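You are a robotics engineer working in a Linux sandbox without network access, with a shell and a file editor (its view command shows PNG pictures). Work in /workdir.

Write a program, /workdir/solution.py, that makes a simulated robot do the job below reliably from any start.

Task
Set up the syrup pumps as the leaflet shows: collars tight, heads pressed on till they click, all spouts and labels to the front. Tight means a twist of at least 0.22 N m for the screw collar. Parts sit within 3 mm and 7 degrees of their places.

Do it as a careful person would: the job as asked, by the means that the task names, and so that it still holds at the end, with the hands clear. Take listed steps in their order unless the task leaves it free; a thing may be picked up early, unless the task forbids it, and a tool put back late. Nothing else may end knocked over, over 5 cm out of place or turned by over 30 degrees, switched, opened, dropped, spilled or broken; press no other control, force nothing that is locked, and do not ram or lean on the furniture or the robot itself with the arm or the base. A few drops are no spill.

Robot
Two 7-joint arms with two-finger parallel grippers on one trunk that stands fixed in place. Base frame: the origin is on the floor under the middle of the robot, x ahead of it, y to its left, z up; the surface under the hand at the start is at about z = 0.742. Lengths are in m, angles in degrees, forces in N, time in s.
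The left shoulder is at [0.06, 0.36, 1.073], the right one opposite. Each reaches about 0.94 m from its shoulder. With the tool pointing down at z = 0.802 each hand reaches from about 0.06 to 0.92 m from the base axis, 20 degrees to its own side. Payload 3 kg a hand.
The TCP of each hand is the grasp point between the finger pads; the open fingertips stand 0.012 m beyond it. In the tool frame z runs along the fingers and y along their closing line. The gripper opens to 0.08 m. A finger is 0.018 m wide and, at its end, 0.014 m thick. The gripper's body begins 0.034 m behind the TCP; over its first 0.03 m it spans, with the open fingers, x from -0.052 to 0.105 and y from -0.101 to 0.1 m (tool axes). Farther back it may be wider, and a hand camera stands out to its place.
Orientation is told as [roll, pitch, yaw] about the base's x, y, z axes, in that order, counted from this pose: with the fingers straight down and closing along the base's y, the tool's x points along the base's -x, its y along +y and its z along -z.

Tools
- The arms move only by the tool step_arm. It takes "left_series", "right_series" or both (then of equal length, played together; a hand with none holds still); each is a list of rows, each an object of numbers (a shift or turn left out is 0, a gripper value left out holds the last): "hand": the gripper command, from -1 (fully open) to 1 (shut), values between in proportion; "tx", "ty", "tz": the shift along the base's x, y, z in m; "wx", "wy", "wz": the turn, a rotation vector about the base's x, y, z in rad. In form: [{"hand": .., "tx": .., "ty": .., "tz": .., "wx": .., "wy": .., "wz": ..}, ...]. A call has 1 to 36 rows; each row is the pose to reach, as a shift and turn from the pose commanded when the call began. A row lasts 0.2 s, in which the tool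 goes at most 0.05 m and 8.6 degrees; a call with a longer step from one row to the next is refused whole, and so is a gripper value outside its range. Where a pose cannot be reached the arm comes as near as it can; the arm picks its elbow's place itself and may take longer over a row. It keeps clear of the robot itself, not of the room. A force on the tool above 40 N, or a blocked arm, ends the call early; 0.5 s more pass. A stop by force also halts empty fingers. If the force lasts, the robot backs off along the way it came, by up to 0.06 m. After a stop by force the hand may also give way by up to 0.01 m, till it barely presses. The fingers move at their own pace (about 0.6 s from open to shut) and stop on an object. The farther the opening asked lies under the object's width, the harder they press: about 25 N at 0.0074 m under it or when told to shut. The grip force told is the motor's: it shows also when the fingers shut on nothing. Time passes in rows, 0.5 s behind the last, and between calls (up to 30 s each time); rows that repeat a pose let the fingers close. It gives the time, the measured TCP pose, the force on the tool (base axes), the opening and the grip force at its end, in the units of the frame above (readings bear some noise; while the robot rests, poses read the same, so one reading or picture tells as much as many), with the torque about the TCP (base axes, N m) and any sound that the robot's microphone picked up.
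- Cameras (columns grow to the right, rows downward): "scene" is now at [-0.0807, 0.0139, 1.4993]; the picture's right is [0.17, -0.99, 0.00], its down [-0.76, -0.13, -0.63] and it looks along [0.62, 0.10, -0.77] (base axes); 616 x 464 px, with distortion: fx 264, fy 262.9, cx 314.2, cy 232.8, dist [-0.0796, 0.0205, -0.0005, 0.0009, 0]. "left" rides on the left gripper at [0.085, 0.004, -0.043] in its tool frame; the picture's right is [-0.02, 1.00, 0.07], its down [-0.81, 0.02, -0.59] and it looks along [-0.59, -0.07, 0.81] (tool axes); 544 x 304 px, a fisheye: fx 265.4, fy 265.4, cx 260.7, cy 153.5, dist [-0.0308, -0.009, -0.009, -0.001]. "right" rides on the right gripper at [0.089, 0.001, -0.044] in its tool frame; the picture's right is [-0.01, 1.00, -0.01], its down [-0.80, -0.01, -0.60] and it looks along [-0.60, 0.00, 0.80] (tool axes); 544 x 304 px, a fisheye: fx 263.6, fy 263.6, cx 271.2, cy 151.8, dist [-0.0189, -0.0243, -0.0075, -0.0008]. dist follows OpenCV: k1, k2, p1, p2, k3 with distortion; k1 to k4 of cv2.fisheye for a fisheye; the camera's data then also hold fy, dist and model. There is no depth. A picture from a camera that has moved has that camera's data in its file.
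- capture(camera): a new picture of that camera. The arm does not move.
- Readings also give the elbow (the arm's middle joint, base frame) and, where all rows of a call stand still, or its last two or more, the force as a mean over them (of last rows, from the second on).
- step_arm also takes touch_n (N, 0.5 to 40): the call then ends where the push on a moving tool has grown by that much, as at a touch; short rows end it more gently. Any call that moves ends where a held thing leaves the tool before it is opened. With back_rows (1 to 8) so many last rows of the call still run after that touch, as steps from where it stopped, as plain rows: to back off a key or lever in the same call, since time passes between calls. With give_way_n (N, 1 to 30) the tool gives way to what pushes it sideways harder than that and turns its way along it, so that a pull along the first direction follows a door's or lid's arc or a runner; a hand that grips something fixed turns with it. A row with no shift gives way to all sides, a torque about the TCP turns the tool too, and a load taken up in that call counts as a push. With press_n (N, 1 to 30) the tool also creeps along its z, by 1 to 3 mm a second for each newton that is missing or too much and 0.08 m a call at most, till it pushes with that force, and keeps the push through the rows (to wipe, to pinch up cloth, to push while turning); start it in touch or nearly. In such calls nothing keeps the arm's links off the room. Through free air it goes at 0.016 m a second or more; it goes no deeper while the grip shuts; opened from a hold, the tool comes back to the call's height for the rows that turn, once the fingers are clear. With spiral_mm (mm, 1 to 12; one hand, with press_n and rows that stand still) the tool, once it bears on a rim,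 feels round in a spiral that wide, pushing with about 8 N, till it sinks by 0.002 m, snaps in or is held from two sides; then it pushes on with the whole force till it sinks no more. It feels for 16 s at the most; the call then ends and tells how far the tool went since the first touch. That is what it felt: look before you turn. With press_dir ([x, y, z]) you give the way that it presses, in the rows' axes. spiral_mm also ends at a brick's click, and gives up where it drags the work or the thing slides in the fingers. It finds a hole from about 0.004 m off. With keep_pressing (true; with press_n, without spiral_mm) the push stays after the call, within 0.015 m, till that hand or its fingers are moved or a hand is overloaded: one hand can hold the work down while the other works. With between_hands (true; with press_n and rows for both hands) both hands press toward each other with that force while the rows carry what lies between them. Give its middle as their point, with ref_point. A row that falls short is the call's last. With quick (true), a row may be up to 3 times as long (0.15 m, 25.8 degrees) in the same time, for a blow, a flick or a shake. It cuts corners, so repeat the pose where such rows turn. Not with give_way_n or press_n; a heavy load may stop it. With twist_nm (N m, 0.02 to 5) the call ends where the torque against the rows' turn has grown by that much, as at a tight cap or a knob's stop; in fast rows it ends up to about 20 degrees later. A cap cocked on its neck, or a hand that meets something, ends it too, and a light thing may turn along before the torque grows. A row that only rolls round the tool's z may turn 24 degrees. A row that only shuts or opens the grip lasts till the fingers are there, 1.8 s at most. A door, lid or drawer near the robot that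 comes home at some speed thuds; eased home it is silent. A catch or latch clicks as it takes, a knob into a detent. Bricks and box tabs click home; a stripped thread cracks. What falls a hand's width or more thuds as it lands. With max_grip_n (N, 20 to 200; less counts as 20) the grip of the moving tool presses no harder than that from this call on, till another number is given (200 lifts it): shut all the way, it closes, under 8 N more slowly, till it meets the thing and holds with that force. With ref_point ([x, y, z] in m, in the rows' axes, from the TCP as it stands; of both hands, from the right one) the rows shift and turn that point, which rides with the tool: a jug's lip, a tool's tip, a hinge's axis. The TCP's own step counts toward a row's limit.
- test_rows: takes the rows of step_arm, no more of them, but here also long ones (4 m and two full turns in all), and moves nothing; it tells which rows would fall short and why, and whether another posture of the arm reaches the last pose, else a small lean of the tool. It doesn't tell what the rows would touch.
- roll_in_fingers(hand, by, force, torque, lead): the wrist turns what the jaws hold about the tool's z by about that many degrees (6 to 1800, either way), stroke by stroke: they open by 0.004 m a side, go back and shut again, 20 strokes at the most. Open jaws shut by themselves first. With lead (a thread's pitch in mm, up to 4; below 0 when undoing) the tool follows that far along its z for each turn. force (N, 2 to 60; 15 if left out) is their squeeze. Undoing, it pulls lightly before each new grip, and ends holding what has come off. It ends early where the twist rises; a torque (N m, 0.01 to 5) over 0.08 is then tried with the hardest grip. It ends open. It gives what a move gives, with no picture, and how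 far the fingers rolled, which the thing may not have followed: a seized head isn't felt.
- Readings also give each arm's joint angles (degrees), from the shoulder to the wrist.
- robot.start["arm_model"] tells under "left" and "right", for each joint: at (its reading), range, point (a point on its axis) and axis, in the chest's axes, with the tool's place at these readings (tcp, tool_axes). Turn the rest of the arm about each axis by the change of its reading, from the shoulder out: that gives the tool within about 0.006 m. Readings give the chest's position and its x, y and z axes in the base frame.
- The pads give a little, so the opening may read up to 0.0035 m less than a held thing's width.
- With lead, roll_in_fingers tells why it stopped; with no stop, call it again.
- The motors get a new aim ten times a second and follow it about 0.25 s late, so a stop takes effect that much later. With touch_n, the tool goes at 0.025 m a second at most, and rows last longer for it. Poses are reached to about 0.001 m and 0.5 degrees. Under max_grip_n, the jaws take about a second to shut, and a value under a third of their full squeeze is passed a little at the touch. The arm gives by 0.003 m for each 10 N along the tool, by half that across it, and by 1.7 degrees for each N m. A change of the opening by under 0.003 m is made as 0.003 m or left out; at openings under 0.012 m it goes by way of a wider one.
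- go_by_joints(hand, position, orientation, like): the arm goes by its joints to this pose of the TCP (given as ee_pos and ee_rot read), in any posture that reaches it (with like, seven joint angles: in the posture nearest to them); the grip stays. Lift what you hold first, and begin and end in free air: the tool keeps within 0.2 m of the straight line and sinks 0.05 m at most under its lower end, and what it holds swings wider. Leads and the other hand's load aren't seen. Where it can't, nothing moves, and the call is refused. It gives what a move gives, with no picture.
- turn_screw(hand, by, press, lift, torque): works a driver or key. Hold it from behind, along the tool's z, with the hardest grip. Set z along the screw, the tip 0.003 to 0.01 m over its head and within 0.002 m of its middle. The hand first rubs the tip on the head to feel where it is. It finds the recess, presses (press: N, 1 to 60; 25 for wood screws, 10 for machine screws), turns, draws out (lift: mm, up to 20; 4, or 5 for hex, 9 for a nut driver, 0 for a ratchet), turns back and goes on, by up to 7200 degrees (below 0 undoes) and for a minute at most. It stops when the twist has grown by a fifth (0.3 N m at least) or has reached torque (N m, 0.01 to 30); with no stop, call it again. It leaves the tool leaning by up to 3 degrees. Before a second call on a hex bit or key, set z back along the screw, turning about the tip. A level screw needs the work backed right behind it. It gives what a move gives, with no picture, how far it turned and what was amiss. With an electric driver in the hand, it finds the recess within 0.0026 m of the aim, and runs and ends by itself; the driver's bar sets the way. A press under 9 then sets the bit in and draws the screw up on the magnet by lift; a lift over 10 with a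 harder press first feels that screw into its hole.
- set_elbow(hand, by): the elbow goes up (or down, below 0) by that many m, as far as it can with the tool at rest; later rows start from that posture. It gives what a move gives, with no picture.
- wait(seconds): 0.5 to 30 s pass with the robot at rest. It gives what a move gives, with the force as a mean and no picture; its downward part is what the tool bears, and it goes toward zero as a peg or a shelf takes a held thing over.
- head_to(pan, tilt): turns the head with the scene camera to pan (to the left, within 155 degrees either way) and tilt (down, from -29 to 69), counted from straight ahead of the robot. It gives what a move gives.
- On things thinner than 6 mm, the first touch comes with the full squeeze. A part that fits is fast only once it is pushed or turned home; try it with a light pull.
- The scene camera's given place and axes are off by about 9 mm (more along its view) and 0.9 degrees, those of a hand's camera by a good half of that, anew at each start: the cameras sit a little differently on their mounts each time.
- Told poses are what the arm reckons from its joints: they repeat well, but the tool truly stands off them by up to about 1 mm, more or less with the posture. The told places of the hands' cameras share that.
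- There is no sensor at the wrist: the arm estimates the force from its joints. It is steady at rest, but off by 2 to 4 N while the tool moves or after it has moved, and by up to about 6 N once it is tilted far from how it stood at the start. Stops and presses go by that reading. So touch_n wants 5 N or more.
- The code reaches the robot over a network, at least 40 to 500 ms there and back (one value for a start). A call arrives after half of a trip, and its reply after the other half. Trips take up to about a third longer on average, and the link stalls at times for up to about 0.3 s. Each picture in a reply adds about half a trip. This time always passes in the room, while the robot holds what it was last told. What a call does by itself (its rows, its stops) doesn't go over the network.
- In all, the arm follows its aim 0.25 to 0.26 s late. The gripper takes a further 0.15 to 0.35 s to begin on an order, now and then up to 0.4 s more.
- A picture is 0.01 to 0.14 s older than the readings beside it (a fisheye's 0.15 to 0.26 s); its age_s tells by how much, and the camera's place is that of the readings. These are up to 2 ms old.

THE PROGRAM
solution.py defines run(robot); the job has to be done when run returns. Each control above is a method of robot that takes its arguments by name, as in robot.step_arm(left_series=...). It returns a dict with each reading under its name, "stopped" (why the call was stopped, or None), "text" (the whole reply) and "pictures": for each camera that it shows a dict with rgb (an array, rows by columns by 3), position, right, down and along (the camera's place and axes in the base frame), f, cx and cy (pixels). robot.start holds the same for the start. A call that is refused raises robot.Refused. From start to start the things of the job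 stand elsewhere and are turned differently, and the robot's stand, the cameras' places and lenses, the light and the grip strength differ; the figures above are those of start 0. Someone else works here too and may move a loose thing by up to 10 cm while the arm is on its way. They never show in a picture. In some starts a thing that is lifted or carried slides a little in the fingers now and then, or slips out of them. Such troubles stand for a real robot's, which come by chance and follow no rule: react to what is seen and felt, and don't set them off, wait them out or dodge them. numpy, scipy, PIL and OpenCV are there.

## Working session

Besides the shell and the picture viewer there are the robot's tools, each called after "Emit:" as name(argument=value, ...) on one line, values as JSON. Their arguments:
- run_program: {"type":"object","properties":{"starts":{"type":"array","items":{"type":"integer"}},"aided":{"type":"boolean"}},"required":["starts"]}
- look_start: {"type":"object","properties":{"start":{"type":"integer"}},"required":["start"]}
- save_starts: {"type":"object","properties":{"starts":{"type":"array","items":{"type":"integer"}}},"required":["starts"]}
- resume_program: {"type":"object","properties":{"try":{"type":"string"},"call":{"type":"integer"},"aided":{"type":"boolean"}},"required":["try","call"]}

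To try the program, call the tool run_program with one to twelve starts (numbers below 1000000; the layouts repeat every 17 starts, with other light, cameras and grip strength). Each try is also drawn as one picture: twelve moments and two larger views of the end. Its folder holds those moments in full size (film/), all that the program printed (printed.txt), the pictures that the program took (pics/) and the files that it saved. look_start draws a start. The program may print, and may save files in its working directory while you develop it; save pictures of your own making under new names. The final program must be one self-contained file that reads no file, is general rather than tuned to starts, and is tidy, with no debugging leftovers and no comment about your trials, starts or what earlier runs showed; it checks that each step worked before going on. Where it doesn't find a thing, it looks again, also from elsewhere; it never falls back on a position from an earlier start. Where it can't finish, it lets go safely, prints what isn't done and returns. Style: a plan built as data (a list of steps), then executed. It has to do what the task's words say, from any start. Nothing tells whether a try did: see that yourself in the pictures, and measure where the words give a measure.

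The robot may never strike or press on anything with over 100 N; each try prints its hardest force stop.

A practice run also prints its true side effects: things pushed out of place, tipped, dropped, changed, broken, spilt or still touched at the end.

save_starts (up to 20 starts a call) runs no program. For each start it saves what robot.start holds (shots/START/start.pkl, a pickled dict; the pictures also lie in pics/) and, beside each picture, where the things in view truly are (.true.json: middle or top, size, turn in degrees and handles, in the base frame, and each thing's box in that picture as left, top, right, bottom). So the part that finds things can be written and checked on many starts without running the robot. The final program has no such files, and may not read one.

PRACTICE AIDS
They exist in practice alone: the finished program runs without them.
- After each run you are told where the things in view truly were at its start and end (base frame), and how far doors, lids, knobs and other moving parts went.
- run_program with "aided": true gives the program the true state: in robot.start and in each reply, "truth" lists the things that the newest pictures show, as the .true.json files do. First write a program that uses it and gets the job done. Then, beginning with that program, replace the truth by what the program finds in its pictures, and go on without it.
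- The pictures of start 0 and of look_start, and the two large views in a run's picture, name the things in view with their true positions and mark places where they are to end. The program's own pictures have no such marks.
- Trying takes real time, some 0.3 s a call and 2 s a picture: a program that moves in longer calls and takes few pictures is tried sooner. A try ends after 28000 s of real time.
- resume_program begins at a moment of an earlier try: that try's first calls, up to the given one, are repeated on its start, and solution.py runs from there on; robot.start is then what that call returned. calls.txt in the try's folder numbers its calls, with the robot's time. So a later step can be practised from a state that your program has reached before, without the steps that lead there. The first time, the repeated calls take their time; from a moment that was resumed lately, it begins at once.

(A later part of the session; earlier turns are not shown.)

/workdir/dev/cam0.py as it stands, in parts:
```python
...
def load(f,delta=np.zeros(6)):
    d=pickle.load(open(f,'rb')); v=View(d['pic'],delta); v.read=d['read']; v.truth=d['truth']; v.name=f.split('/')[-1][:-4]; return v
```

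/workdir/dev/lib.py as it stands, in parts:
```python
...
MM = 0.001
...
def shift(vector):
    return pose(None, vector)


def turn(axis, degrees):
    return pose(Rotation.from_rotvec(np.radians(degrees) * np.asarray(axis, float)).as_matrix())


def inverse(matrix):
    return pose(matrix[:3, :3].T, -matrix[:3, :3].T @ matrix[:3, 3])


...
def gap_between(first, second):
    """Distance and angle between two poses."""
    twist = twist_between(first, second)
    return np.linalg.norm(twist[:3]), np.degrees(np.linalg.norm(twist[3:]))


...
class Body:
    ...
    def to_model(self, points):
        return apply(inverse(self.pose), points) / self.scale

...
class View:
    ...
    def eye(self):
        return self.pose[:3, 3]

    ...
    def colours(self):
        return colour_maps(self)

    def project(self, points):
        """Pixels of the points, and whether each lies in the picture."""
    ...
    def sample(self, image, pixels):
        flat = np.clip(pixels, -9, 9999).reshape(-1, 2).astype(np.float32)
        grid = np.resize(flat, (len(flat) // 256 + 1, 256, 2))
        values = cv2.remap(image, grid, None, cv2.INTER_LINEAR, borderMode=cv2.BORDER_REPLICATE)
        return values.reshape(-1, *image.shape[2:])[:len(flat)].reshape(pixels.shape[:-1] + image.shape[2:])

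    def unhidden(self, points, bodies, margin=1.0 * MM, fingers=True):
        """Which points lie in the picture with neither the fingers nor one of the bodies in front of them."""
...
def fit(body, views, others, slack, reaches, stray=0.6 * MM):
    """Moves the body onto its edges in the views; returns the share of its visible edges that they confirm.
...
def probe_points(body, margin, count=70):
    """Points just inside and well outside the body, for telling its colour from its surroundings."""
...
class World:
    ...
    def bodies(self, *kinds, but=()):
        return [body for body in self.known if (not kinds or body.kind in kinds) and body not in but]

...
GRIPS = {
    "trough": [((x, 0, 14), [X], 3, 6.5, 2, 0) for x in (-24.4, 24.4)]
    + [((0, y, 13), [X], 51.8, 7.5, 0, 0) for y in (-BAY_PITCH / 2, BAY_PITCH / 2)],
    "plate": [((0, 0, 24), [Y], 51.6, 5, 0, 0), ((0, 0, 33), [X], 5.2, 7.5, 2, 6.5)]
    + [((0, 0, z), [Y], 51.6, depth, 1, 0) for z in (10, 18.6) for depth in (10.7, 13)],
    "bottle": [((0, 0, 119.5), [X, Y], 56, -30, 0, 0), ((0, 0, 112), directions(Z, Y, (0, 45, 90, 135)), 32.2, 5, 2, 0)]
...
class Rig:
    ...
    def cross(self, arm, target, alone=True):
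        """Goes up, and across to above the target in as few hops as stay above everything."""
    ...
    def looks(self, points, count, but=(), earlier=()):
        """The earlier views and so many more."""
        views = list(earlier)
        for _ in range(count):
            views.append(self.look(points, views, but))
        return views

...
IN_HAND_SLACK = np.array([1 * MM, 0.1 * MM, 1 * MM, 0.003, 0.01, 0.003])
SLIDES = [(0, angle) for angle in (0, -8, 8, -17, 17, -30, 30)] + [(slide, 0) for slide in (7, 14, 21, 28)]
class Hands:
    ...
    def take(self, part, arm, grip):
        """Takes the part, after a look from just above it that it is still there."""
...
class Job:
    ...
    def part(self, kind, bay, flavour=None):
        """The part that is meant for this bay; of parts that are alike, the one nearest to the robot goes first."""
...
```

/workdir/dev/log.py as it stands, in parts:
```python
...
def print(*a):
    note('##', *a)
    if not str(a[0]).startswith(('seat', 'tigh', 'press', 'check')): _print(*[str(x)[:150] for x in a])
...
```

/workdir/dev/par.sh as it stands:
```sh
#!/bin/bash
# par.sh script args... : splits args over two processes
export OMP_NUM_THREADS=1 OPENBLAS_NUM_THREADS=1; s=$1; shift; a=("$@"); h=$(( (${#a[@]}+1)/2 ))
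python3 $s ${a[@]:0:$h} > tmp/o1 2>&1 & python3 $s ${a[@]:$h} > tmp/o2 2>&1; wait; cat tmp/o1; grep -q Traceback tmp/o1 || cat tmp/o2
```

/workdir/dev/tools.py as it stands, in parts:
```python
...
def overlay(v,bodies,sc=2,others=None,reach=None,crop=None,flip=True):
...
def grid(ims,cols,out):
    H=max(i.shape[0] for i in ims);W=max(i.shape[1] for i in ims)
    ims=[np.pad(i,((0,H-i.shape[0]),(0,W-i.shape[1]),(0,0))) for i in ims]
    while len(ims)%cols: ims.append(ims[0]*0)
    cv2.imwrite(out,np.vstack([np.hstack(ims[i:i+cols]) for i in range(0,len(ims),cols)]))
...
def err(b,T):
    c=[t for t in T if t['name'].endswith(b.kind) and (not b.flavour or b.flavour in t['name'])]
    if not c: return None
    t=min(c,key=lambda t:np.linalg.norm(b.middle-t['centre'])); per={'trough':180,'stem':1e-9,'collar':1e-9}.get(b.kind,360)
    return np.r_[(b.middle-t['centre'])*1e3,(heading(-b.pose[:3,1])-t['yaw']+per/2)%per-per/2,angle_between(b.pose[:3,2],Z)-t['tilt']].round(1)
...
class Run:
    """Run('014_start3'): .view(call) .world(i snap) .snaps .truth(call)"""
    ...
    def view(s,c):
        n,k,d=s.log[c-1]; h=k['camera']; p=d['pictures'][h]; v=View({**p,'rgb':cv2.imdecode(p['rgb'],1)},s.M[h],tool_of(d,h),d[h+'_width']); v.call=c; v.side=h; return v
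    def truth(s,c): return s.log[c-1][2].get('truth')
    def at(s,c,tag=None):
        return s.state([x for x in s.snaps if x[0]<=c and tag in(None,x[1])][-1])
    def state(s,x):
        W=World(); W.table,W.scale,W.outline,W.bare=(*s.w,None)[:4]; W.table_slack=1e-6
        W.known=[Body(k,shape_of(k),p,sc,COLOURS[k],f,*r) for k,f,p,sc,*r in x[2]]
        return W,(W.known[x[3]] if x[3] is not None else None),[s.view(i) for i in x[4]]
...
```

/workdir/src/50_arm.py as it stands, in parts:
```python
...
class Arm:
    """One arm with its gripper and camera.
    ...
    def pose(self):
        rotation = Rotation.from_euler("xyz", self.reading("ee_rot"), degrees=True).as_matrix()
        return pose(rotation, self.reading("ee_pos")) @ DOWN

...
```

```bash
cd /workdir && cat > dev/w.py <<'E'
# w.py run:call,call  -> crops round the part in the views of the snapshot at that call, with the pose after it
import sys; sys.path.insert(0,'/workdir/dev')
from tools import *
ims=[]; a=sys.argv[1:]; sc,size,cols=2.5,260,5
if a[0][0]=='-': sc,size,cols=map(float,a.pop(0)[1:].split(',')); size=int(size); cols=int(cols)
for s in a:
    n,cs=s.split(':'); r=Run(n)
    for c in map(int,cs.split(',')):
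        i=[i for i,x in enumerate(r.snaps) if x[4] and x[4][-1]==c][0]; W,p,V=r.state(r.snaps[i]); p.pose=r.snaps[i+1][2][r.snaps[i][3]][2] if r.snaps[i][1]!='measure_load' else p.pose
        ims+=[overlay(v,[p],sc,W.known,crop=(size,size)) for v in V]
grid(ims,cols,'/workdir/tmp/a.png')
E
python3 dev/w.py 025_start18:340,352,364,2113; dev/C 025_start18 340 358 40
```

```text
340 capt r None [ 0.508 -0.01   1.104] [90  0 35] w 0.0495 [-3.6, 4.0, -2.1]   taken
341 step r 815.3 [ 0.507 -0.011  1.105] [90  0 34] w 0.0495 [-2.1, 3.9, -2.2]  (2, [-0.001, -0.001, 0.0]) 
342 go_b l 818.3 [0.479 0.206 1.114] [-1 66 36] w 0.0798 [0.3, 0.4, -0.1]   
343 go_b l 819.9 [0.566 0.077 1.104] [-128   90  -78] w 0.0798 [1.9, 1.0, -0.5]   
344 step l 821.5 [0.566 0.077 1.105] [-123   90  -73] w 0.0192 [2.0, 1.2, -0.3]  (2, [0.0, 0.0, 0.0]) 
345 step l 825.6 [0.514 0.016 1.104] [-123   90  -73] w 0.0192 [1.9, 1.5, -0.4] 9 (8, [-0.052, -0.061, 0.0]) 
346 step l 826.9 [0.514 0.016 1.104] [-124   90  -74] w 0.0043 [2.0, 1.5, -0.3]  (2, [0.0, 0.0, 0.0]) 
347 step r 828.4 [ 0.507 -0.012  1.105] [90  0 34] w 0.0675 [-1.2, 3.3, -1.6]  (2, [0.0, 0.0, 0.0]) 
348 step r 829.9 [ 0.52  -0.032  1.105] [90  0 34] w 0.0675 [-1.1, 3.1, -1.5]  (4, [0.013, -0.02, 0.0]) 
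349 step r 831.7 [ 0.548 -0.073  1.105] [90  0 34] w 0.0675 [-1.9, 2.3, -2.5]  (6, [0.028, -0.042, 0.0]) 
350 go_b r 834.8 [ 0.331 -0.36   1.142] [0 0 0] w 0.0675 [0.0, 2.8, 1.2]   
351 go_b l 839.1 [0.692 0.102 0.982] [  0   0 -87] w 0.0043 [-0.3, 0.7, 0.6]   
352 capt l None [0.692 0.102 0.982] [  0   0 -87] w 0.0043 [-0.3, 0.7, 0.6]   taken
353 step l 841.0 [0.692 0.105 0.935] [  0   1 -87] w 0.0043 [-0.5, 1.2, 0.6]  (4, [0.0, 0.004, -0.047]) 
354 step l 846.5 [0.692 0.106 0.821] [  0   1 -87] w 0.0043 [0.7, -0.5, 1.2] 9 (11, [-0.0, 0.0, -0.114]) 
355 step l 847.5 [0.692 0.106 0.822] [  0   1 -87] w 0.0043 [0.0, -0.1, 0.3] 9 (2, [0.0, -0.0, -0.0]) 
356 step l 849.9 [0.692 0.106 0.803] [  0   1 -87] w 0.0043 [-1.1, 0.2, 1.3] 5.5 (7, [-0.0, -0.0, -0.019]) stopped in row 7 (left hand): the force 
357 step l 851.4 [0.692 0.106 0.803] [  0   1 -87] w 0.0233 [-1.1, 0.0, 0.9]  (2, [0.0, 0.0, 0.0]) 
358 step l 852.9 [0.692 0.106 0.826] [  0   1 -87] w 0.0233 [-0.7, 0.4, -1.0]  (4, [-0.0, -0.0, 0.024]) 
```

View /workdir/tmp/a.png

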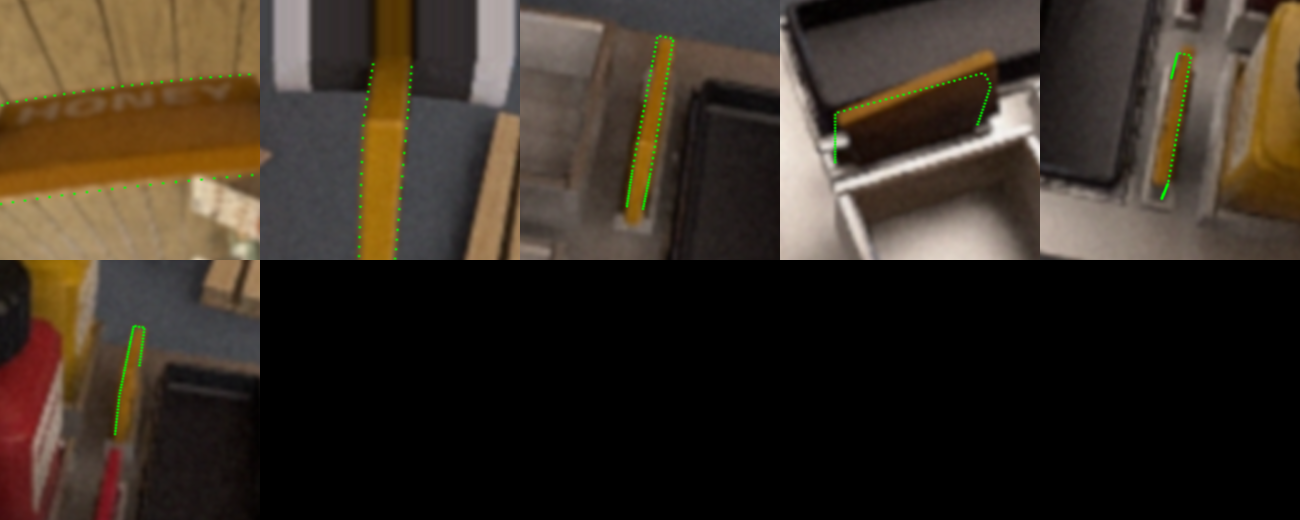

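```bash
cd /workdir
cat > tmp/tm.py <<'E'
import sys; sys.path.insert(0,'/workdir/dev')
from tools import *
for n in sys.argv[1:]:
    r=Run(n); out=[]
    for x in r.snaps:
        if x[1]!='measure_load': continue
        W,part,(view,)=r.state(x); T=r.truth(view.call); tool=view.fingers.pose; others=W.bodies(but=[part])
        if err(part,T) is None: continue
        lever=np.eye(6); lever[:3,3:]=np.cross(part.pose[:3,3]-tool[:3,3],np.eye(3)); spread=lever@np.kron(np.eye(2),tool[:3,:3])*IN_HAND_SLACK
        if part.kind=='head': spread[:,[3,5]]*=10
        slack,held=spread@spread.T,part.at(part.pose); res=[]
        def add(b,m): res.append((m,[fit(b.at(b.pose),[view],others,slack,(k,)) for k in (5,8,12)],*gap_between(b.pose,part.pose),np.linalg.norm(b.middle-part.middle),err(b,T)))
        add(held,fit(held,[view],others,slack,(5,4,4,3,3),stray=.4*MM)); downward=tool[2,1]*tool[:3,1]-Z
        for slide,angle in SLIDES:
            slid=part.at(shift(slide*MM*downward)@tool@turn(Y,angle)@inverse(tool)@part.pose); add(slid,fit(slid,[view],others,9*slack,(15,11,8,6,4,3,3),stray=.4*MM))
        out.append((n,view.call,part.kind,r.log[view.call-1][2][view.side+'_width'],err(part,T),res))
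    pickle.dump(out,open(f'/workdir/tmp/ml_{n}.pkl','wb'))
E
time dev/par.sh tmp/tm.py 025_start{11,12,13} 021_start1{0,4} 020_start{0,9} 025_start{18,19,33} 021_start1{5,6} 020_start{8,4}
dev/p <<'E'
D=sum([pickle.load(open(f,'rb')) for f in glob.glob('tmp/ml_*.pkl')],[]); print(len(D))
E=lambda e:np.linalg.norm(e[:3])
for name,f in dict(cur=lambda h,i:h[0]+(.17 if i==0 else -h[3]/300),r8=lambda h,i:h[1][1]+(.17 if i==0 else -h[3]/300),r8b=lambda h,i:h[1][1]+(.1 if i==0 else -h[3]/300),r12=lambda h,i:h[1][2]+(.08 if i==0 else -h[3]/300)).items():
    bad=[]
    for n,c,k,w,e0,res in D:
        i=max(range(len(res)),key=lambda i:f(res[i],i)); e=E(res[i][-1])
        if e>3: bad.append(f'{n[1:3]}/{n[9:]}:{c} {k[:2]}{w*1e3:.0f} {E(e0):.0f}>{e:.0f}({min(E(h[-1]) for h in res):.0f})')
    print(name,len(bad),bad)
E
```

```text
292
cur 12 ['20/9:837 he31 4>4(2)', '20/9:843 he31 3>3(2)', '20/0:282 bo56 3>5(1)', '20/0:475 st7 26>3(1)', '25/18:352 pl4 1>7(1)', '25/18:1597 he7 13>13(4)', '25/18:1602 he7 12>10(3)', '25/18:1907 he7 12>17(4)', '25/18:1997 he7 0>3(1)', '25/33:1338 he6 1>6(1)', '25/33:1506 he6 1>7(1)', '25/11:266 pl50 1>5(2)']
r8 12 ['20/9:837 he31 4>4(2)', '20/9:843 he31 3>3(2)', '20/0:475 st7 26>3(1)', '25/18:628 st14 2>8(1)', '25/18:1597 he7 13>13(4)', '25/18:1602 he7 12>10(3)', '25/18:1907 he7 12>17(4)', '25/18:1997 he7 0>3(1)', '25/12:475 pl5 2>9(1)', '25/13:1565 he32 4>3(1)', '25/33:1338 he6 1>6(1)', '25/33:1506 he6 1>7(1)']
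r8b 16 ['20/9:837 he31 4>4(2)', '20/9:843 he31 3>4(2)', '20/0:475 st7 26>3(1)', '25/18:352 pl4 1>7(1)', '25/18:628 st14 2>8(1)', '25/18:1597 he7 13>13(4)', '25/18:1602 he7 12>10(3)', '25/18:1907 he7 12>17(4)', '25/18:1997 he7 0>3(1)', '25/12:90 tr53 1>6(0)', '25/12:475 pl5 2>9(1)', '25/13:88 tr46 1>3(1)', '25/13:926 co38 1>10(1)', '25/33:1338 he6 1>6(1)', '25/33:1506 he6 1>7(1)', '25/11:291 pl50 2>4(1)']
r12 18 ['20/9:831 he31 1>3(1)', '20/9:837 he31 4>4(2)', '20/9:843 he31 3>4(2)', '20/9:914 he31 1>3(1)', '20/0:475 st7 26>3(1)', '25/18:628 st14 2>21(1)', '25/18:1597 he7 13>13(4)', '25/18:1602 he7 12>10(3)', '25/18:1907 he7 12>17(4)', '25/12:90 tr53 1>5(0)', '25/12:475 pl5 2>9(1)', '25/13:926 co38 1>10(1)', '25/13:1565 he32 4>3(1)', '25/33:1338 he6 1>6(1)', '25/33:1506 he6 1>7(1)', '25/11:291 pl50 2>4(1)', '25/11:374 pl50 1>3(1)', '21/15:938 he29 1>6(1)']
real	0m59.439s
user	1m52.604s
sys	0m1.980s
```

```bash
cd /workdir && dev/p <<'E'
D=sum([pickle.load(open(f,'rb')) for f in glob.glob('tmp/ml_*.pkl')],[])
E=lambda e:np.linalg.norm(e[:3]); f=lambda h,i:h[0]+(0 if i==0 else -h[3]/300)
for n,c,k,w,e0,res in D:
    i=max(range(1,len(res)),key=lambda i:f(res[i],i))
    if E(e0)>2.8 or (f(res[i],i)>res[0][0]+.17 and res[i][4]>.002): print(f'{n[1:3]}/{n[9:]}:{c} {k[:2]}{w*1e3:.0f} prior {E(e0):.0f} held {res[0][0]:.2f} e{E(res[0][-1]):.0f} slid {f(res[i],i):.2f} e{E(res[i][-1]):.0f} ang {res[i][3]:.0f}')
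for k in GRIPS: print(k,[np.percentile([g(x) for x in D if x[2]==k],[50,90]).round(1) for g in (lambda x:np.hypot(*x[4][:2]),lambda x:np.hypot(*x[5][0][-1][:2]))])
E
```

```text
20/9:837 he31 prior 4 held 0.24 e4 slid 0.23 e2 ang 9
20/9:843 he31 prior 3 held 0.22 e3 slid 0.30 e4 ang 4
20/9:848 he31 prior 3 held 0.49 e3 slid 0.79 e2 ang 9
20/0:271 bo56 prior 6 held 0.13 e5 slid 0.41 e1 ang 7
20/0:276 bo56 prior 5 held 0.16 e4 slid 0.44 e1 ang 8
20/0:282 bo56 prior 3 held 0.20 e2 slid 0.43 e5 ang 3
20/0:475 st7 prior 26 held 0.06 e26 slid 0.44 e3 ang 2
25/18:352 pl4 prior 1 held 0.56 e1 slid 0.82 e7 ang 1
25/18:1597 he7 prior 13 held 0.12 e13 slid 0.14 e8 ang 1
25/18:1602 he7 prior 12 held 0.02 e12 slid 0.26 e10 ang 31
25/18:1835 he7 prior 1 held 0.29 e1 slid 0.65 e2 ang 7
25/18:1859 he7 prior 0 held 0.27 e1 slid 0.55 e3 ang 8
25/18:1883 he7 prior 1 held 0.28 e2 slid 0.57 e3 ang 8
25/18:1907 he7 prior 12 held 0.08 e12 slid 0.26 e17 ang 4
25/18:1974 he6 prior 1 held 0.30 e1 slid 0.64 e2 ang 8
25/18:1997 he7 prior 0 held 0.26 e1 slid 0.54 e3 ang 8
25/18:2022 he7 prior 0 held 0.13 e1 slid 0.55 e3 ang 8
25/18:2047 he7 prior 1 held 0.23 e1 slid 0.49 e2 ang 3
25/19:196 pl53 prior 2 held 0.26 e3 slid 0.59 e1 ang 1
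25/19:1423 co44 prior 4 held 0.42 e2 slid 0.73 e2 ang 0
25/12:249 pl54 prior 3 held 0.19 e3 slid 0.90 e1 ang 0
25/13:395 pl46 prior 1 held 0.18 e1 slid 0.36 e2 ang 18
25/13:1565 he32 prior 4 held 0.61 e3 slid 0.87 e1 ang 7
25/33:310 pl47 prior 2 held 0.23 e1 slid 0.88 e2 ang 7
25/33:1338 he6 prior 1 held 0.10 e1 slid 0.49 e6 ang 8
25/33:1350 he30 prior 4 held 0.48 e4 slid 0.68 e1 ang 8
25/33:1506 he6 prior 1 held 0.07 e1 slid 0.55 e7 ang 8
25/33:1519 he30 prior 5 held 0.50 e4 slid 0.67 e1 ang 8
20/4:108 pl53 prior 1 held 0.19 e2 slid 0.39 e3 ang 8
20/4:112 pl53 prior 3 held 0.24 e2 slid 0.57 e1 ang 16
25/11:158 pl51 prior 5 held 0.13 e5 slid 0.76 e2 ang 0
25/11:266 pl50 prior 1 held 0.17 e2 slid 0.35 e5 ang 15
25/11:1438 he6 prior 1 held 0.46 e2 slid 0.67 e2 ang 8
25/11:1514 he6 prior 2 held 0.40 e2 slid 0.67 e2 ang 8
25/11:2234 he6 prior 0 held 0.31 e1 slid 0.67 e3 ang 8
21/15:417 co36 prior 4 held 0.17 e4 slid 0.74 e1 ang 1
21/15:826 he29 prior 2 held 0.34 e2 slid 0.57 e2 ang 7
21/14:571 co41 prior 3 held 0.65 e2 slid 0.75 e1 ang 2
trough [array([0.7, 1.2]), array([0.8, 1.5])]
plate [array([0.6, 1.4]), array([0.8, 1.3])]
bottle [array([0.6, 1.2]), array([0.6, 1.3])]
stem [array([0.7, 1.1]), array([0.6, 1.1])]
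collar [array([0.8, 1.1]), array([0.8, 1.4])]
head [array([0.7, 1.9]), array([0.8, 1.8])]
```

```bash
cd /workdir && cat > tmp/tc.py <<'E'
import sys; sys.path.insert(0,'/workdir/dev')
from tools import *
def shares(body,views,others):
    pts=probe_points(body,6*MM,400)[0]; o=[]
    for v in views:
        u=v.unhidden(pts,others); px=v.project(pts)[0]
        o.append(np.stack([v.sample(m,px)[u] for m in (v.colours[body.colour],v.colours['table'],cv2.erode(v.colours['table'],np.ones((5,5))))],1))
    o=np.vstack(o); return o.sum(0)/np.maximum(len(o),[1,200,200]),len(o)
for n in sys.argv[1:]:
    r=Run(n); out=[]
    for i,x in enumerate(r.snaps[:-1]):
        if x[1] not in('confirm','remeasure'): continue
        W,p,V=r.state(x); T=sum([r.truth(v.call) or [] for v in V[-2:]],[]); others=W.bodies(but=[p]); p.pose=r.snaps[i+1][2][x[3]][2]
        e=err(p,T)
        if e is None: continue
        seated=W.bodies('rack')[0].at(W.bodies('rack')[0].pose).to_model(p.middle); seated=abs(seated[0])<.08 and abs(seated[1])<.14
        out.append((n,x[0],x[1],p.kind,seated,len(V),np.linalg.norm(e[:3]),*shares(p,V,others)))
    pickle.dump(out,open(f'/workdir/tmp/cs_{n}.pkl','wb'))
E
time dev/par.sh tmp/tc.py 025_start{11,12,13} 021_start1{0,4} 020_start{0,9,6} 025_start{18,19,33} 021_start1{5,6} 020_start{8,4,7}
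dev/p <<'E'
D=sum([pickle.load(open(f,'rb')) for f in glob.glob('tmp/cs_*.pkl')],[]); print(len(D))
for k in GRIPS:
  for s in (False,True):
    for one in (False,True):
        g=[x for x in D if x[3]==k and x[4]==s and x[6]<2.5 and (x[5]==1)==one]
        if g: print(k,'seated' if s else 'loose','1view' if one else 'multi',len(g),'own',np.percentile([x[7][0] for x in g],[0,5,50]).round(2),'table',np.sort([x[7][1] for x in g])[-3:].round(3),'eroded',np.max([x[7][2] for x in g]).round(3))
print([(x[3][:2],x[5],int(x[6]),*(x[7]*100).round().astype(int).tolist()) for x in D if 5<x[6]<25])
print([(x[3][:2],x[5],int(x[6]),*(x[7]*100).round().astype(int).tolist()) for x in D if 25<x[6] and x[7][2]<.02][:40])
E
```

```text
1581
trough loose multi 21 own [0.93 0.93 0.97] table [0. 0. 0.] eroded 0.0
trough seated multi 32 own [0.95 0.96 0.99] table [0. 0. 0.] eroded 0.0
plate loose multi 85 own [0.37 0.56 0.83] table [0. 0. 0.] eroded 0.0
plate loose 1view 7 own [1. 1. 1.] table [0. 0. 0.] eroded 0.0
plate seated multi 109 own [0.21 0.39 0.74] table [0. 0. 0.] eroded 0.0
bottle loose multi 64 own [0.44 0.59 0.82] table [0. 0. 0.] eroded 0.0
bottle seated multi 155 own [0.28 0.49 0.76] table [0. 0. 0.] eroded 0.0
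stem loose multi 64 own [0.35 0.46 0.64] table [0.    0.    0.001] eroded 0.0
stem loose 1view 7 own [0.89 0.89 0.91] table [0. 0. 0.] eroded 0.0
stem seated multi 167 own [0.45 0.56 0.72] table [0.    0.001 0.003] eroded 0.0
collar loose multi 61 own [0.79 0.81 0.91] table [0. 0. 0.] eroded 0.0
collar seated multi 80 own [0.8  0.88 0.96] table [0. 0. 0.] eroded 0.0
head loose multi 130 own [0.85 0.91 0.96] table [0. 0. 0.] eroded 0.0
head loose 1view 35 own [0.8  0.83 0.85] table [0.074 0.078 0.087] eroded 0.011
head seated multi 40 own [0.89 0.9  0.97] table [0. 0. 0.] eroded 0.0
[('pl', 2, 7, 79, 0, 0), ('he', 4, 6, 80, 0, 0), ('he', 1, 7, 86, 0, 0), ('he', 4, 7, 80, 0, 0), ('he', 1, 7, 84, 0, 0), ('he', 4, 7, 84, 0, 0), ('he', 1, 7, 77, 0, 0), ('he', 4, 12, 52, 4, 0), ('he', 4, 18, 36, 38, 22), ('pl', 2, 7, 92, 0, 0), ('bo', 4, 19, 43, 6, 4), ('bo', 4, 19, 38, 5, 4), ('bo', 4, 19, 34, 6, 4), ('bo', 4, 19, 43, 6, 5), ('bo', 4, 11, 42, 4, 1), ('bo', 4, 11, 44, 4, 2), ('bo', 4, 20, 45, 6, 5), ('bo', 4, 20, 45, 7, 5), ('bo', 4, 20, 42, 5, 3), ('bo', 4, 20, 40, 6, 4), ('bo', 4, 20, 42, 6, 4), ('bo', 4, 20, 41, 7, 5), ('bo', 4, 20, 41, 7, 5), ('bo', 4, 20, 41, 7, 5), ('bo', 4, 20, 42, 7, 5), ('bo', 4, 20, 43, 7, 5), ('pl', 4, 5, 68, 0, 0), ('pl', 1, 5, 79, 1, 0), ('pl', 4, 8, 63, 1, 0), ('pl', 4, 5, 59, 0, 0), ('pl', 2, 6, 85, 0, 0), ('pl', 1, 6, 77, 2, 2), ('pl', 2, 6, 74, 0, 0), ('pl', 1, 6, 85, 4, 0), ('co', 2, 5, 69, 0, 0), ('pl', 1, 23, 29, 17, 13), ('pl', 1, 24, 29, 20, 17), ('co', 2, 9, 91, 0, 0), ('pl', 1, 24, 38, 15, 9), ('pl', 1, 24, 38, 18, 14), ('st', 4, 23, 77, 11, 6)]
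[('tr', 1, 141, 0, 0, 0), ('tr', 1, 176, 0, 0, 0), ('pl', 1, 251, 0, 0, 0), ('pl', 1, 413, 0, 0, 0), ('pl', 1, 418, 0, 0, 0), ('pl', 1, 332, 0, 0, 0), ('pl', 1, 77, 0, 0, 0), ('pl', 1, 429, 0, 0, 0), ('bo', 1, 234, 0, 0, 0), ('bo', 1, 145, 0, 0, 0), ('bo', 1, 474, 0, 0, 0), ('bo', 1, 630, 0, 0, 0), ('st', 1, 397, 0, 0, 0), ('st', 1, 50, 37, 0, 0), ('st', 1, 178, 0, 0, 0), ('st', 1, 137, 19, 0, 0), ('st', 1, 152, 0, 0, 0), ('co', 1, 169, 0, 0, 0), ('co', 1, 375, 0, 0, 0), ('co', 1, 111, 0, 0, 0), ('co', 1, 54, 0, 0, 0), ('co', 1, 110, 0, 0, 0), ('he', 1, 161, 0, 0, 0), ('he', 1, 438, 0, 0, 0), ('he', 1, 144, 0, 0, 0), ('he', 1, 144, 0, 0, 0), ('he', 1, 144, 0, 0, 0), ('he', 1, 144, 0, 0, 0), ('he', 1, 145, 0, 0, 0), ('he', 1, 144, 0, 0, 0), ('he', 1, 144, 0, 0, 0), ('he', 1, 45, 66, 9, 1), ('he', 1, 486, 0, 0, 0), ('he', 1, 140, 0, 0, 0), ('he', 1, 258, 0, 0, 0), ('he', 1, 144, 0, 0, 0), ('he', 1, 145, 0, 0, 0), ('he', 1, 144, 0, 0, 0), ('he', 1, 144, 0, 0, 0), ('he', 1, 145, 0, 0, 0)]
real	1m6.927s
user	2m9.809s
sys	0m1.457s
```

```bash
cd /workdir && python3 dev/w.py -1.5,400,3 025_start33:1338 025_start18:1835,1597,1907 025_start11:1383,1408
```

```text
(no output)
```

View /workdir/tmp/a.png

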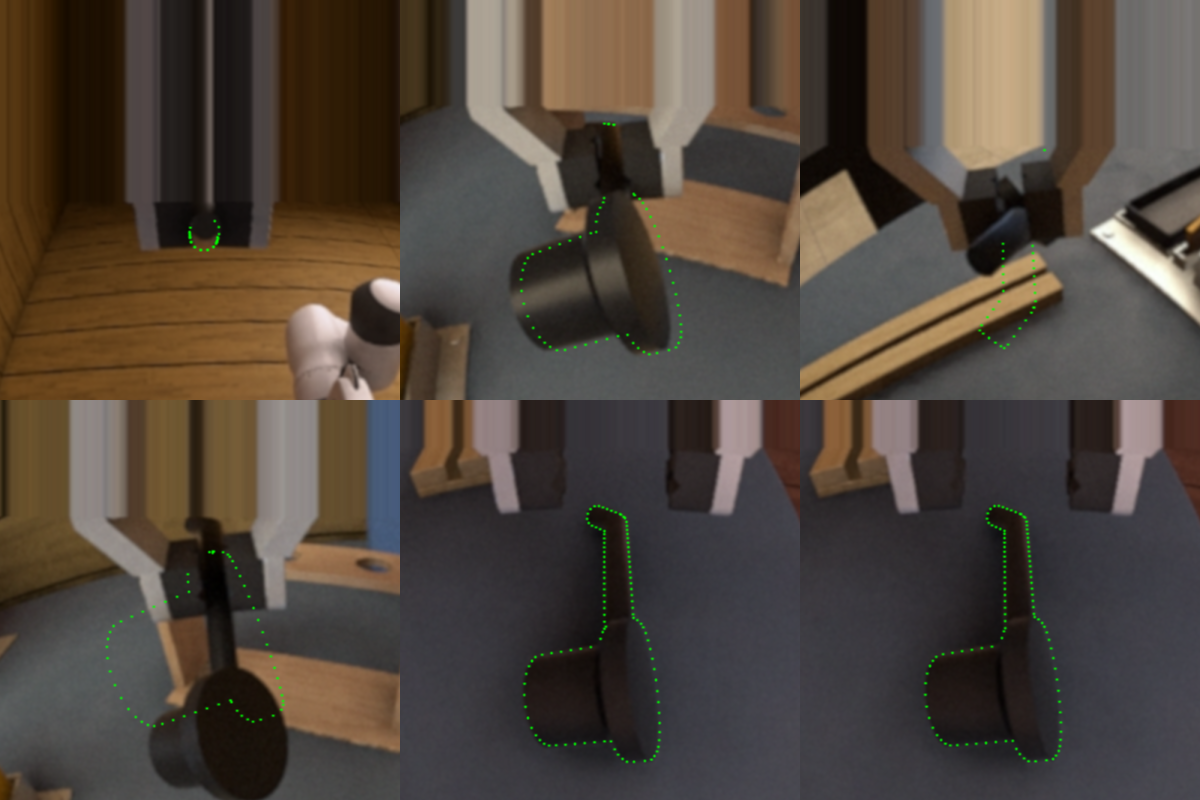

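```bash
cd /workdir && dev/L 025_start12 264 470 200 | grep -v "go_by\|recovered\|find_print" | cut -c1-175 | sed -n 6,40p; dev/L 025_start19 335 440 200 | grep -v "go_by\|recovered\|find_print" | cut -c1-150 | head -16; dev/L 025_start19 1360 1516 200 | grep -v "go_by\|recovered\|find_print" | cut -c1-150 | head -22
```

```text
[281] INJECT plate 140 0.64
[282] step_arm right [ 0.5568 -0.0501 0.9068] F [-0.1, -0.3, -0.3] heard: thud
[282] ## seat honey plate (bay 3): plate was let fall
[298] search_for moved 142.2 105.2 err 0.4 0.8 -0.2 yaw 180 tilt 97/93
[298] -> [ 0.578 -0.006 0.74 ]
[312] remeasure True 0.49 0.6 moved 0.3 0.4 err 0.3 0.3 -0.2 yaw 179 tilt 97/93
[318] legs [('right', 45, np.float64(1.0), 'rough', 0, [0.642, -0.303, 0.742])] False from [ 0.578 -0.007 0.74 ]
[322] confirm True 0.36 0.45 0.55 moved 0.8 0.4 err -0.1 1.0 -0.2 yaw -0 tilt 97/93
[328] measure_load 0.09 0.11 0.16 max 0.25 moved 0.2 0.4 err -0.8 1.8 0.1 yaw -19 tilt 97/90
[331] step_arm right [ 0.6614 -0.305 0.7503] F [-0.4, 0.7, 1.9] stopped in row 9 touch
[343] remeasure True 0.37 0.59 moved 7.0 19.1 err 0.5 0.4 1.2 yaw 0 tilt 98/90
[347] legs [('right', 53, 1, 'lean', 90, [0.488, -0.015, 1.092]), ('left', 5, 2, 'lean', 0, [0.552, 0.054, 0.738])] True from [ 0.662 -0.311 0.736]
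[351] confirm True 0.44 0.42 0.86 moved 0.5 0.1 err 1.1 0.4 1.2 yaw 0 tilt 98/90
[353] ## seat honey plate (bay 3): fingers did not close on plate
[365] remeasure True 0.57 0.6 moved 0.8 0.5 err 0.8 -0.1 1.2 yaw -0 tilt 98/90
[369] legs [('right', 53, 1, 'lean', 90, [0.488, -0.015, 1.092]), ('left', 5, 2, 'lean', 0, [0.552, 0.054, 0.738])] True from [ 0.662 -0.31 0.736]
[373] confirm True 0.45 0.39 0.87 moved 0.5 0.1 err 1.4 0.1 1.2 yaw -0 tilt 98/90
[375] ## seat honey plate (bay 3): fingers did not close on plate
[387] remeasure True 0.59 0.61 moved 0.6 0.0 err 0.7 0.3 1.2 yaw -0 tilt 98/90
[391] legs [('right', 53, 1, 'lean', 90, [0.488, -0.015, 1.092]), ('left', 5, 2, 'lean', 0, [0.552, 0.054, 0.738])] True from [ 0.662 -0.31 0.736]
[395] confirm True 0.42 0.42 0.88 moved 0.5 0.1 err 1.3 0.3 1.2 yaw -0 tilt 98/90
[397] ## seat honey plate (bay 3): fingers did not close on plate
[409] remeasure True 0.4 0.61 moved 10.8 7.6 err -1.2 -5.6 1.2 yaw 0 tilt 98/90
[413] legs [('right', 53, 1, 'lean', 88, [0.498, -0.011, 1.077]), ('left', 53, 1, 'lean', 30, [0.552, 0.054, 0.738])] True from [ 0.664 -0.302 0.736]
[417] confirm False 0.18 0.23 0.34 moved 0.0 0.0 err -1.2 -5.6 1.2 yaw 0 tilt 98/90
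[417] ## seat honey plate (bay 3): plate is no longer where it was
[428] remeasure True 0.56 0.6 moved 6.1 0.3 err -0.2 0.5 1.2 yaw 1 tilt 98/90
[432] legs [('right', 53, 1, 'lean', 90, [0.488, -0.015, 1.092]), ('left', 5, 2, 'lean', 0, [0.552, 0.054, 0.738])] True from [ 0.665 -0.295 0.736]
[436] confirm True 0.43 0.42 0.86 moved 0.6 0.1 err 0.4 0.4 1.2 yaw 1 tilt 98/90
[438] ## seat honey plate (bay 3): fingers did not close on plate
[450] remeasure True 0.49 0.56 moved 5.8 1.9 err 1.2 -0.2 1.2 yaw -0 tilt 98/90
[454] legs [('right', 53, 1, 'lean', 90, [0.488, -0.015, 1.092]), ('left', 5, 2, 'lean', 0, [0.552, 0.054, 0.738])] True from [ 0.668 -0.291 0.736]
[458] confirm True 0.37 0.2 0.88 moved 0.3 0.1 err 1.5 -0.2 1.2 yaw -0 tilt 98/90
[463] measure_load 0.41 0.26 0.56 max 0.56 moved 0.4 0.0 err 2.5 -0.8 -0.4 yaw -53 tilt 90/91
[349] search_for moved 154.8 67.8 err 1.3 0.6 -0.9 yaw 1 tilt 68/116
[349] -> [ 0.509 -0.208 0.757]
[359] remeasure True 0.53 0.56 moved 0.3 0.4 err 1.6 0.5 -0.9 yaw 0 tilt 68/116
[364] legs [('right', 53, 1, 'lean', 45, [0.67, -0.34, 0.747])] False from [ 0.51 -0.209 0.757]
[368] confirm False 0.13 0.84 0.83 moved 0.0 0.0 err 1.6 0.5 -0.9 yaw 0 tilt 68/116
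[368] ## seat honey plate (bay 3): plate is no longer where it was
[383] remeasure True 0.57 0.73 moved 0.4 0.0 err 1.6 0.8 -0.9 yaw 0 tilt 68/116
[387] legs [('right', 53, 1, 'lean', 45, [0.67, -0.34, 0.747])] False from [ 0.51 -0.208 0.757]
[391] confirm False 0.15 0.84 0.84 moved 0.0 0.0 err 1.6 0.8 -0.9 yaw 0 tilt 68/116
[391] ## seat honey plate (bay 3): plate is no longer where it was
[406] remeasure True 0.58 0.73 moved 0.3 0.0 err 1.3 0.8 -0.9 yaw 0 tilt 68/116
[410] legs [('right', 53, 1, 'lean', 45, [0.67, -0.34, 0.747])] False from [ 0.509 -0.208 0.757]
[414] confirm False 0.12 0.83 0.83 moved 0.0 0.0 err 1.3 0.8 -0.9 yaw -180 tilt 68/116
[414] ## seat honey plate (bay 3): plate is no longer where it was
[425] remeasure True 0.54 0.62 moved 0.3 0.1 err 1.2 0.5 -0.9 yaw -180 tilt 68/116
[430] legs [('right', 53, 1, 'lean', 45, [0.67, -0.34, 0.747])] False from [ 0.509 -0.208 0.757]
[1360] confirm True 0.23 0.21 0.25 moved 0.1 0.0 err -0.2 -0.1 -9.7 yaw 0 tilt 0/180
[1360] STEP tighten collar (bay 1) t 2653 cpu 475
[1368] roll_in_fingers right [0.5776 0.1536 0.8933] F [0.8, 0.2, 0.6] fingers rolled: 180.0 | strokes: 3
[1370] roll_in_fingers right [0.5785 0.153 0.8937] F [0.5, 0.0, -0.4] fingers rolled: 180.0 | strokes: 3
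[1372] roll_in_fingers right [0.5759 0.1541 0.8935] F [1.3, -0.1, 1.8] fingers rolled: 180.0 | strokes: 3
[1374] roll_in_fingers right [0.578 0.1529 0.8925] F [0.5, 2.3, 0.1] fingers rolled: 180.0 | strokes: 3
[1376] roll_in_fingers right [0.5772 0.1539 0.8931] F [0.7, 0.7, 1.1] fingers rolled: 180.0 | strokes: 3
[1378] roll_in_fingers right [0.5789 0.1529 0.8937] F [2.1, 0.9, 1.7] fingers rolled: 180.0 | strokes: 3
[1380] roll_in_fingers right [0.5767 0.1539 0.8936] F [-0.4, 0.7, 0.4] fingers rolled: 180.0 | strokes: 3
[1382] roll_in_fingers right [0.5779 0.1538 0.8932] F [1.8, 0.9, 1.3] fingers rolled: 180.0 | strokes: 3
[1384] roll_in_fingers right [0.577 0.1538 0.894 ] F [2.5, 1.2, 1.4] fingers rolled: 180.0 | strokes: 3
[1386] roll_in_fingers right [0.5781 0.1524 0.8937] F [0.7, 0.8, 1.1] fingers rolled: 180.0 | strokes: 3
[1389] step_arm right [0.5781 0.1547 0.9127] F [1.1, 1.4, 1.8] stopped in row 5 touch
[1390] sounded 132.3 over stem foot
[1390] ## tighten collar (bay 1): collar's thread does not take
[1402] remeasure True 0.43 0.47 moved 0.5 4.0 err 1.2 -0.1 -0.5 yaw 0 tilt 0/0
[1410] remeasure True 0.33 0.45 moved 0.7 1.6 err 0.1 0.1 -0.5 yaw -0 tilt 180/180
[1410] legs [('left', 45, 0, 'lean', 90, [0.578, 0.154, 0.87])] True from [0.578 0.153 0.889]
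[1417] confirm True 0.39 0.38 0.42 moved 0.3 0.0 err -0.1 0.3 -0.5 yaw 0 tilt 180/180
[1423] measure_load 0.42 0.73 0.72 max 0.73 moved 2.9 0.1 err -0.3 -0.4 -2.0 yaw 0 tilt 0/1
[1427] step_arm left [0.5771 0.1629 0.8898] F [2.7, 0.5, 1.9] stopped in row 26 touch
[1427] lowered [ 0.1 -0.4 4.6]
```

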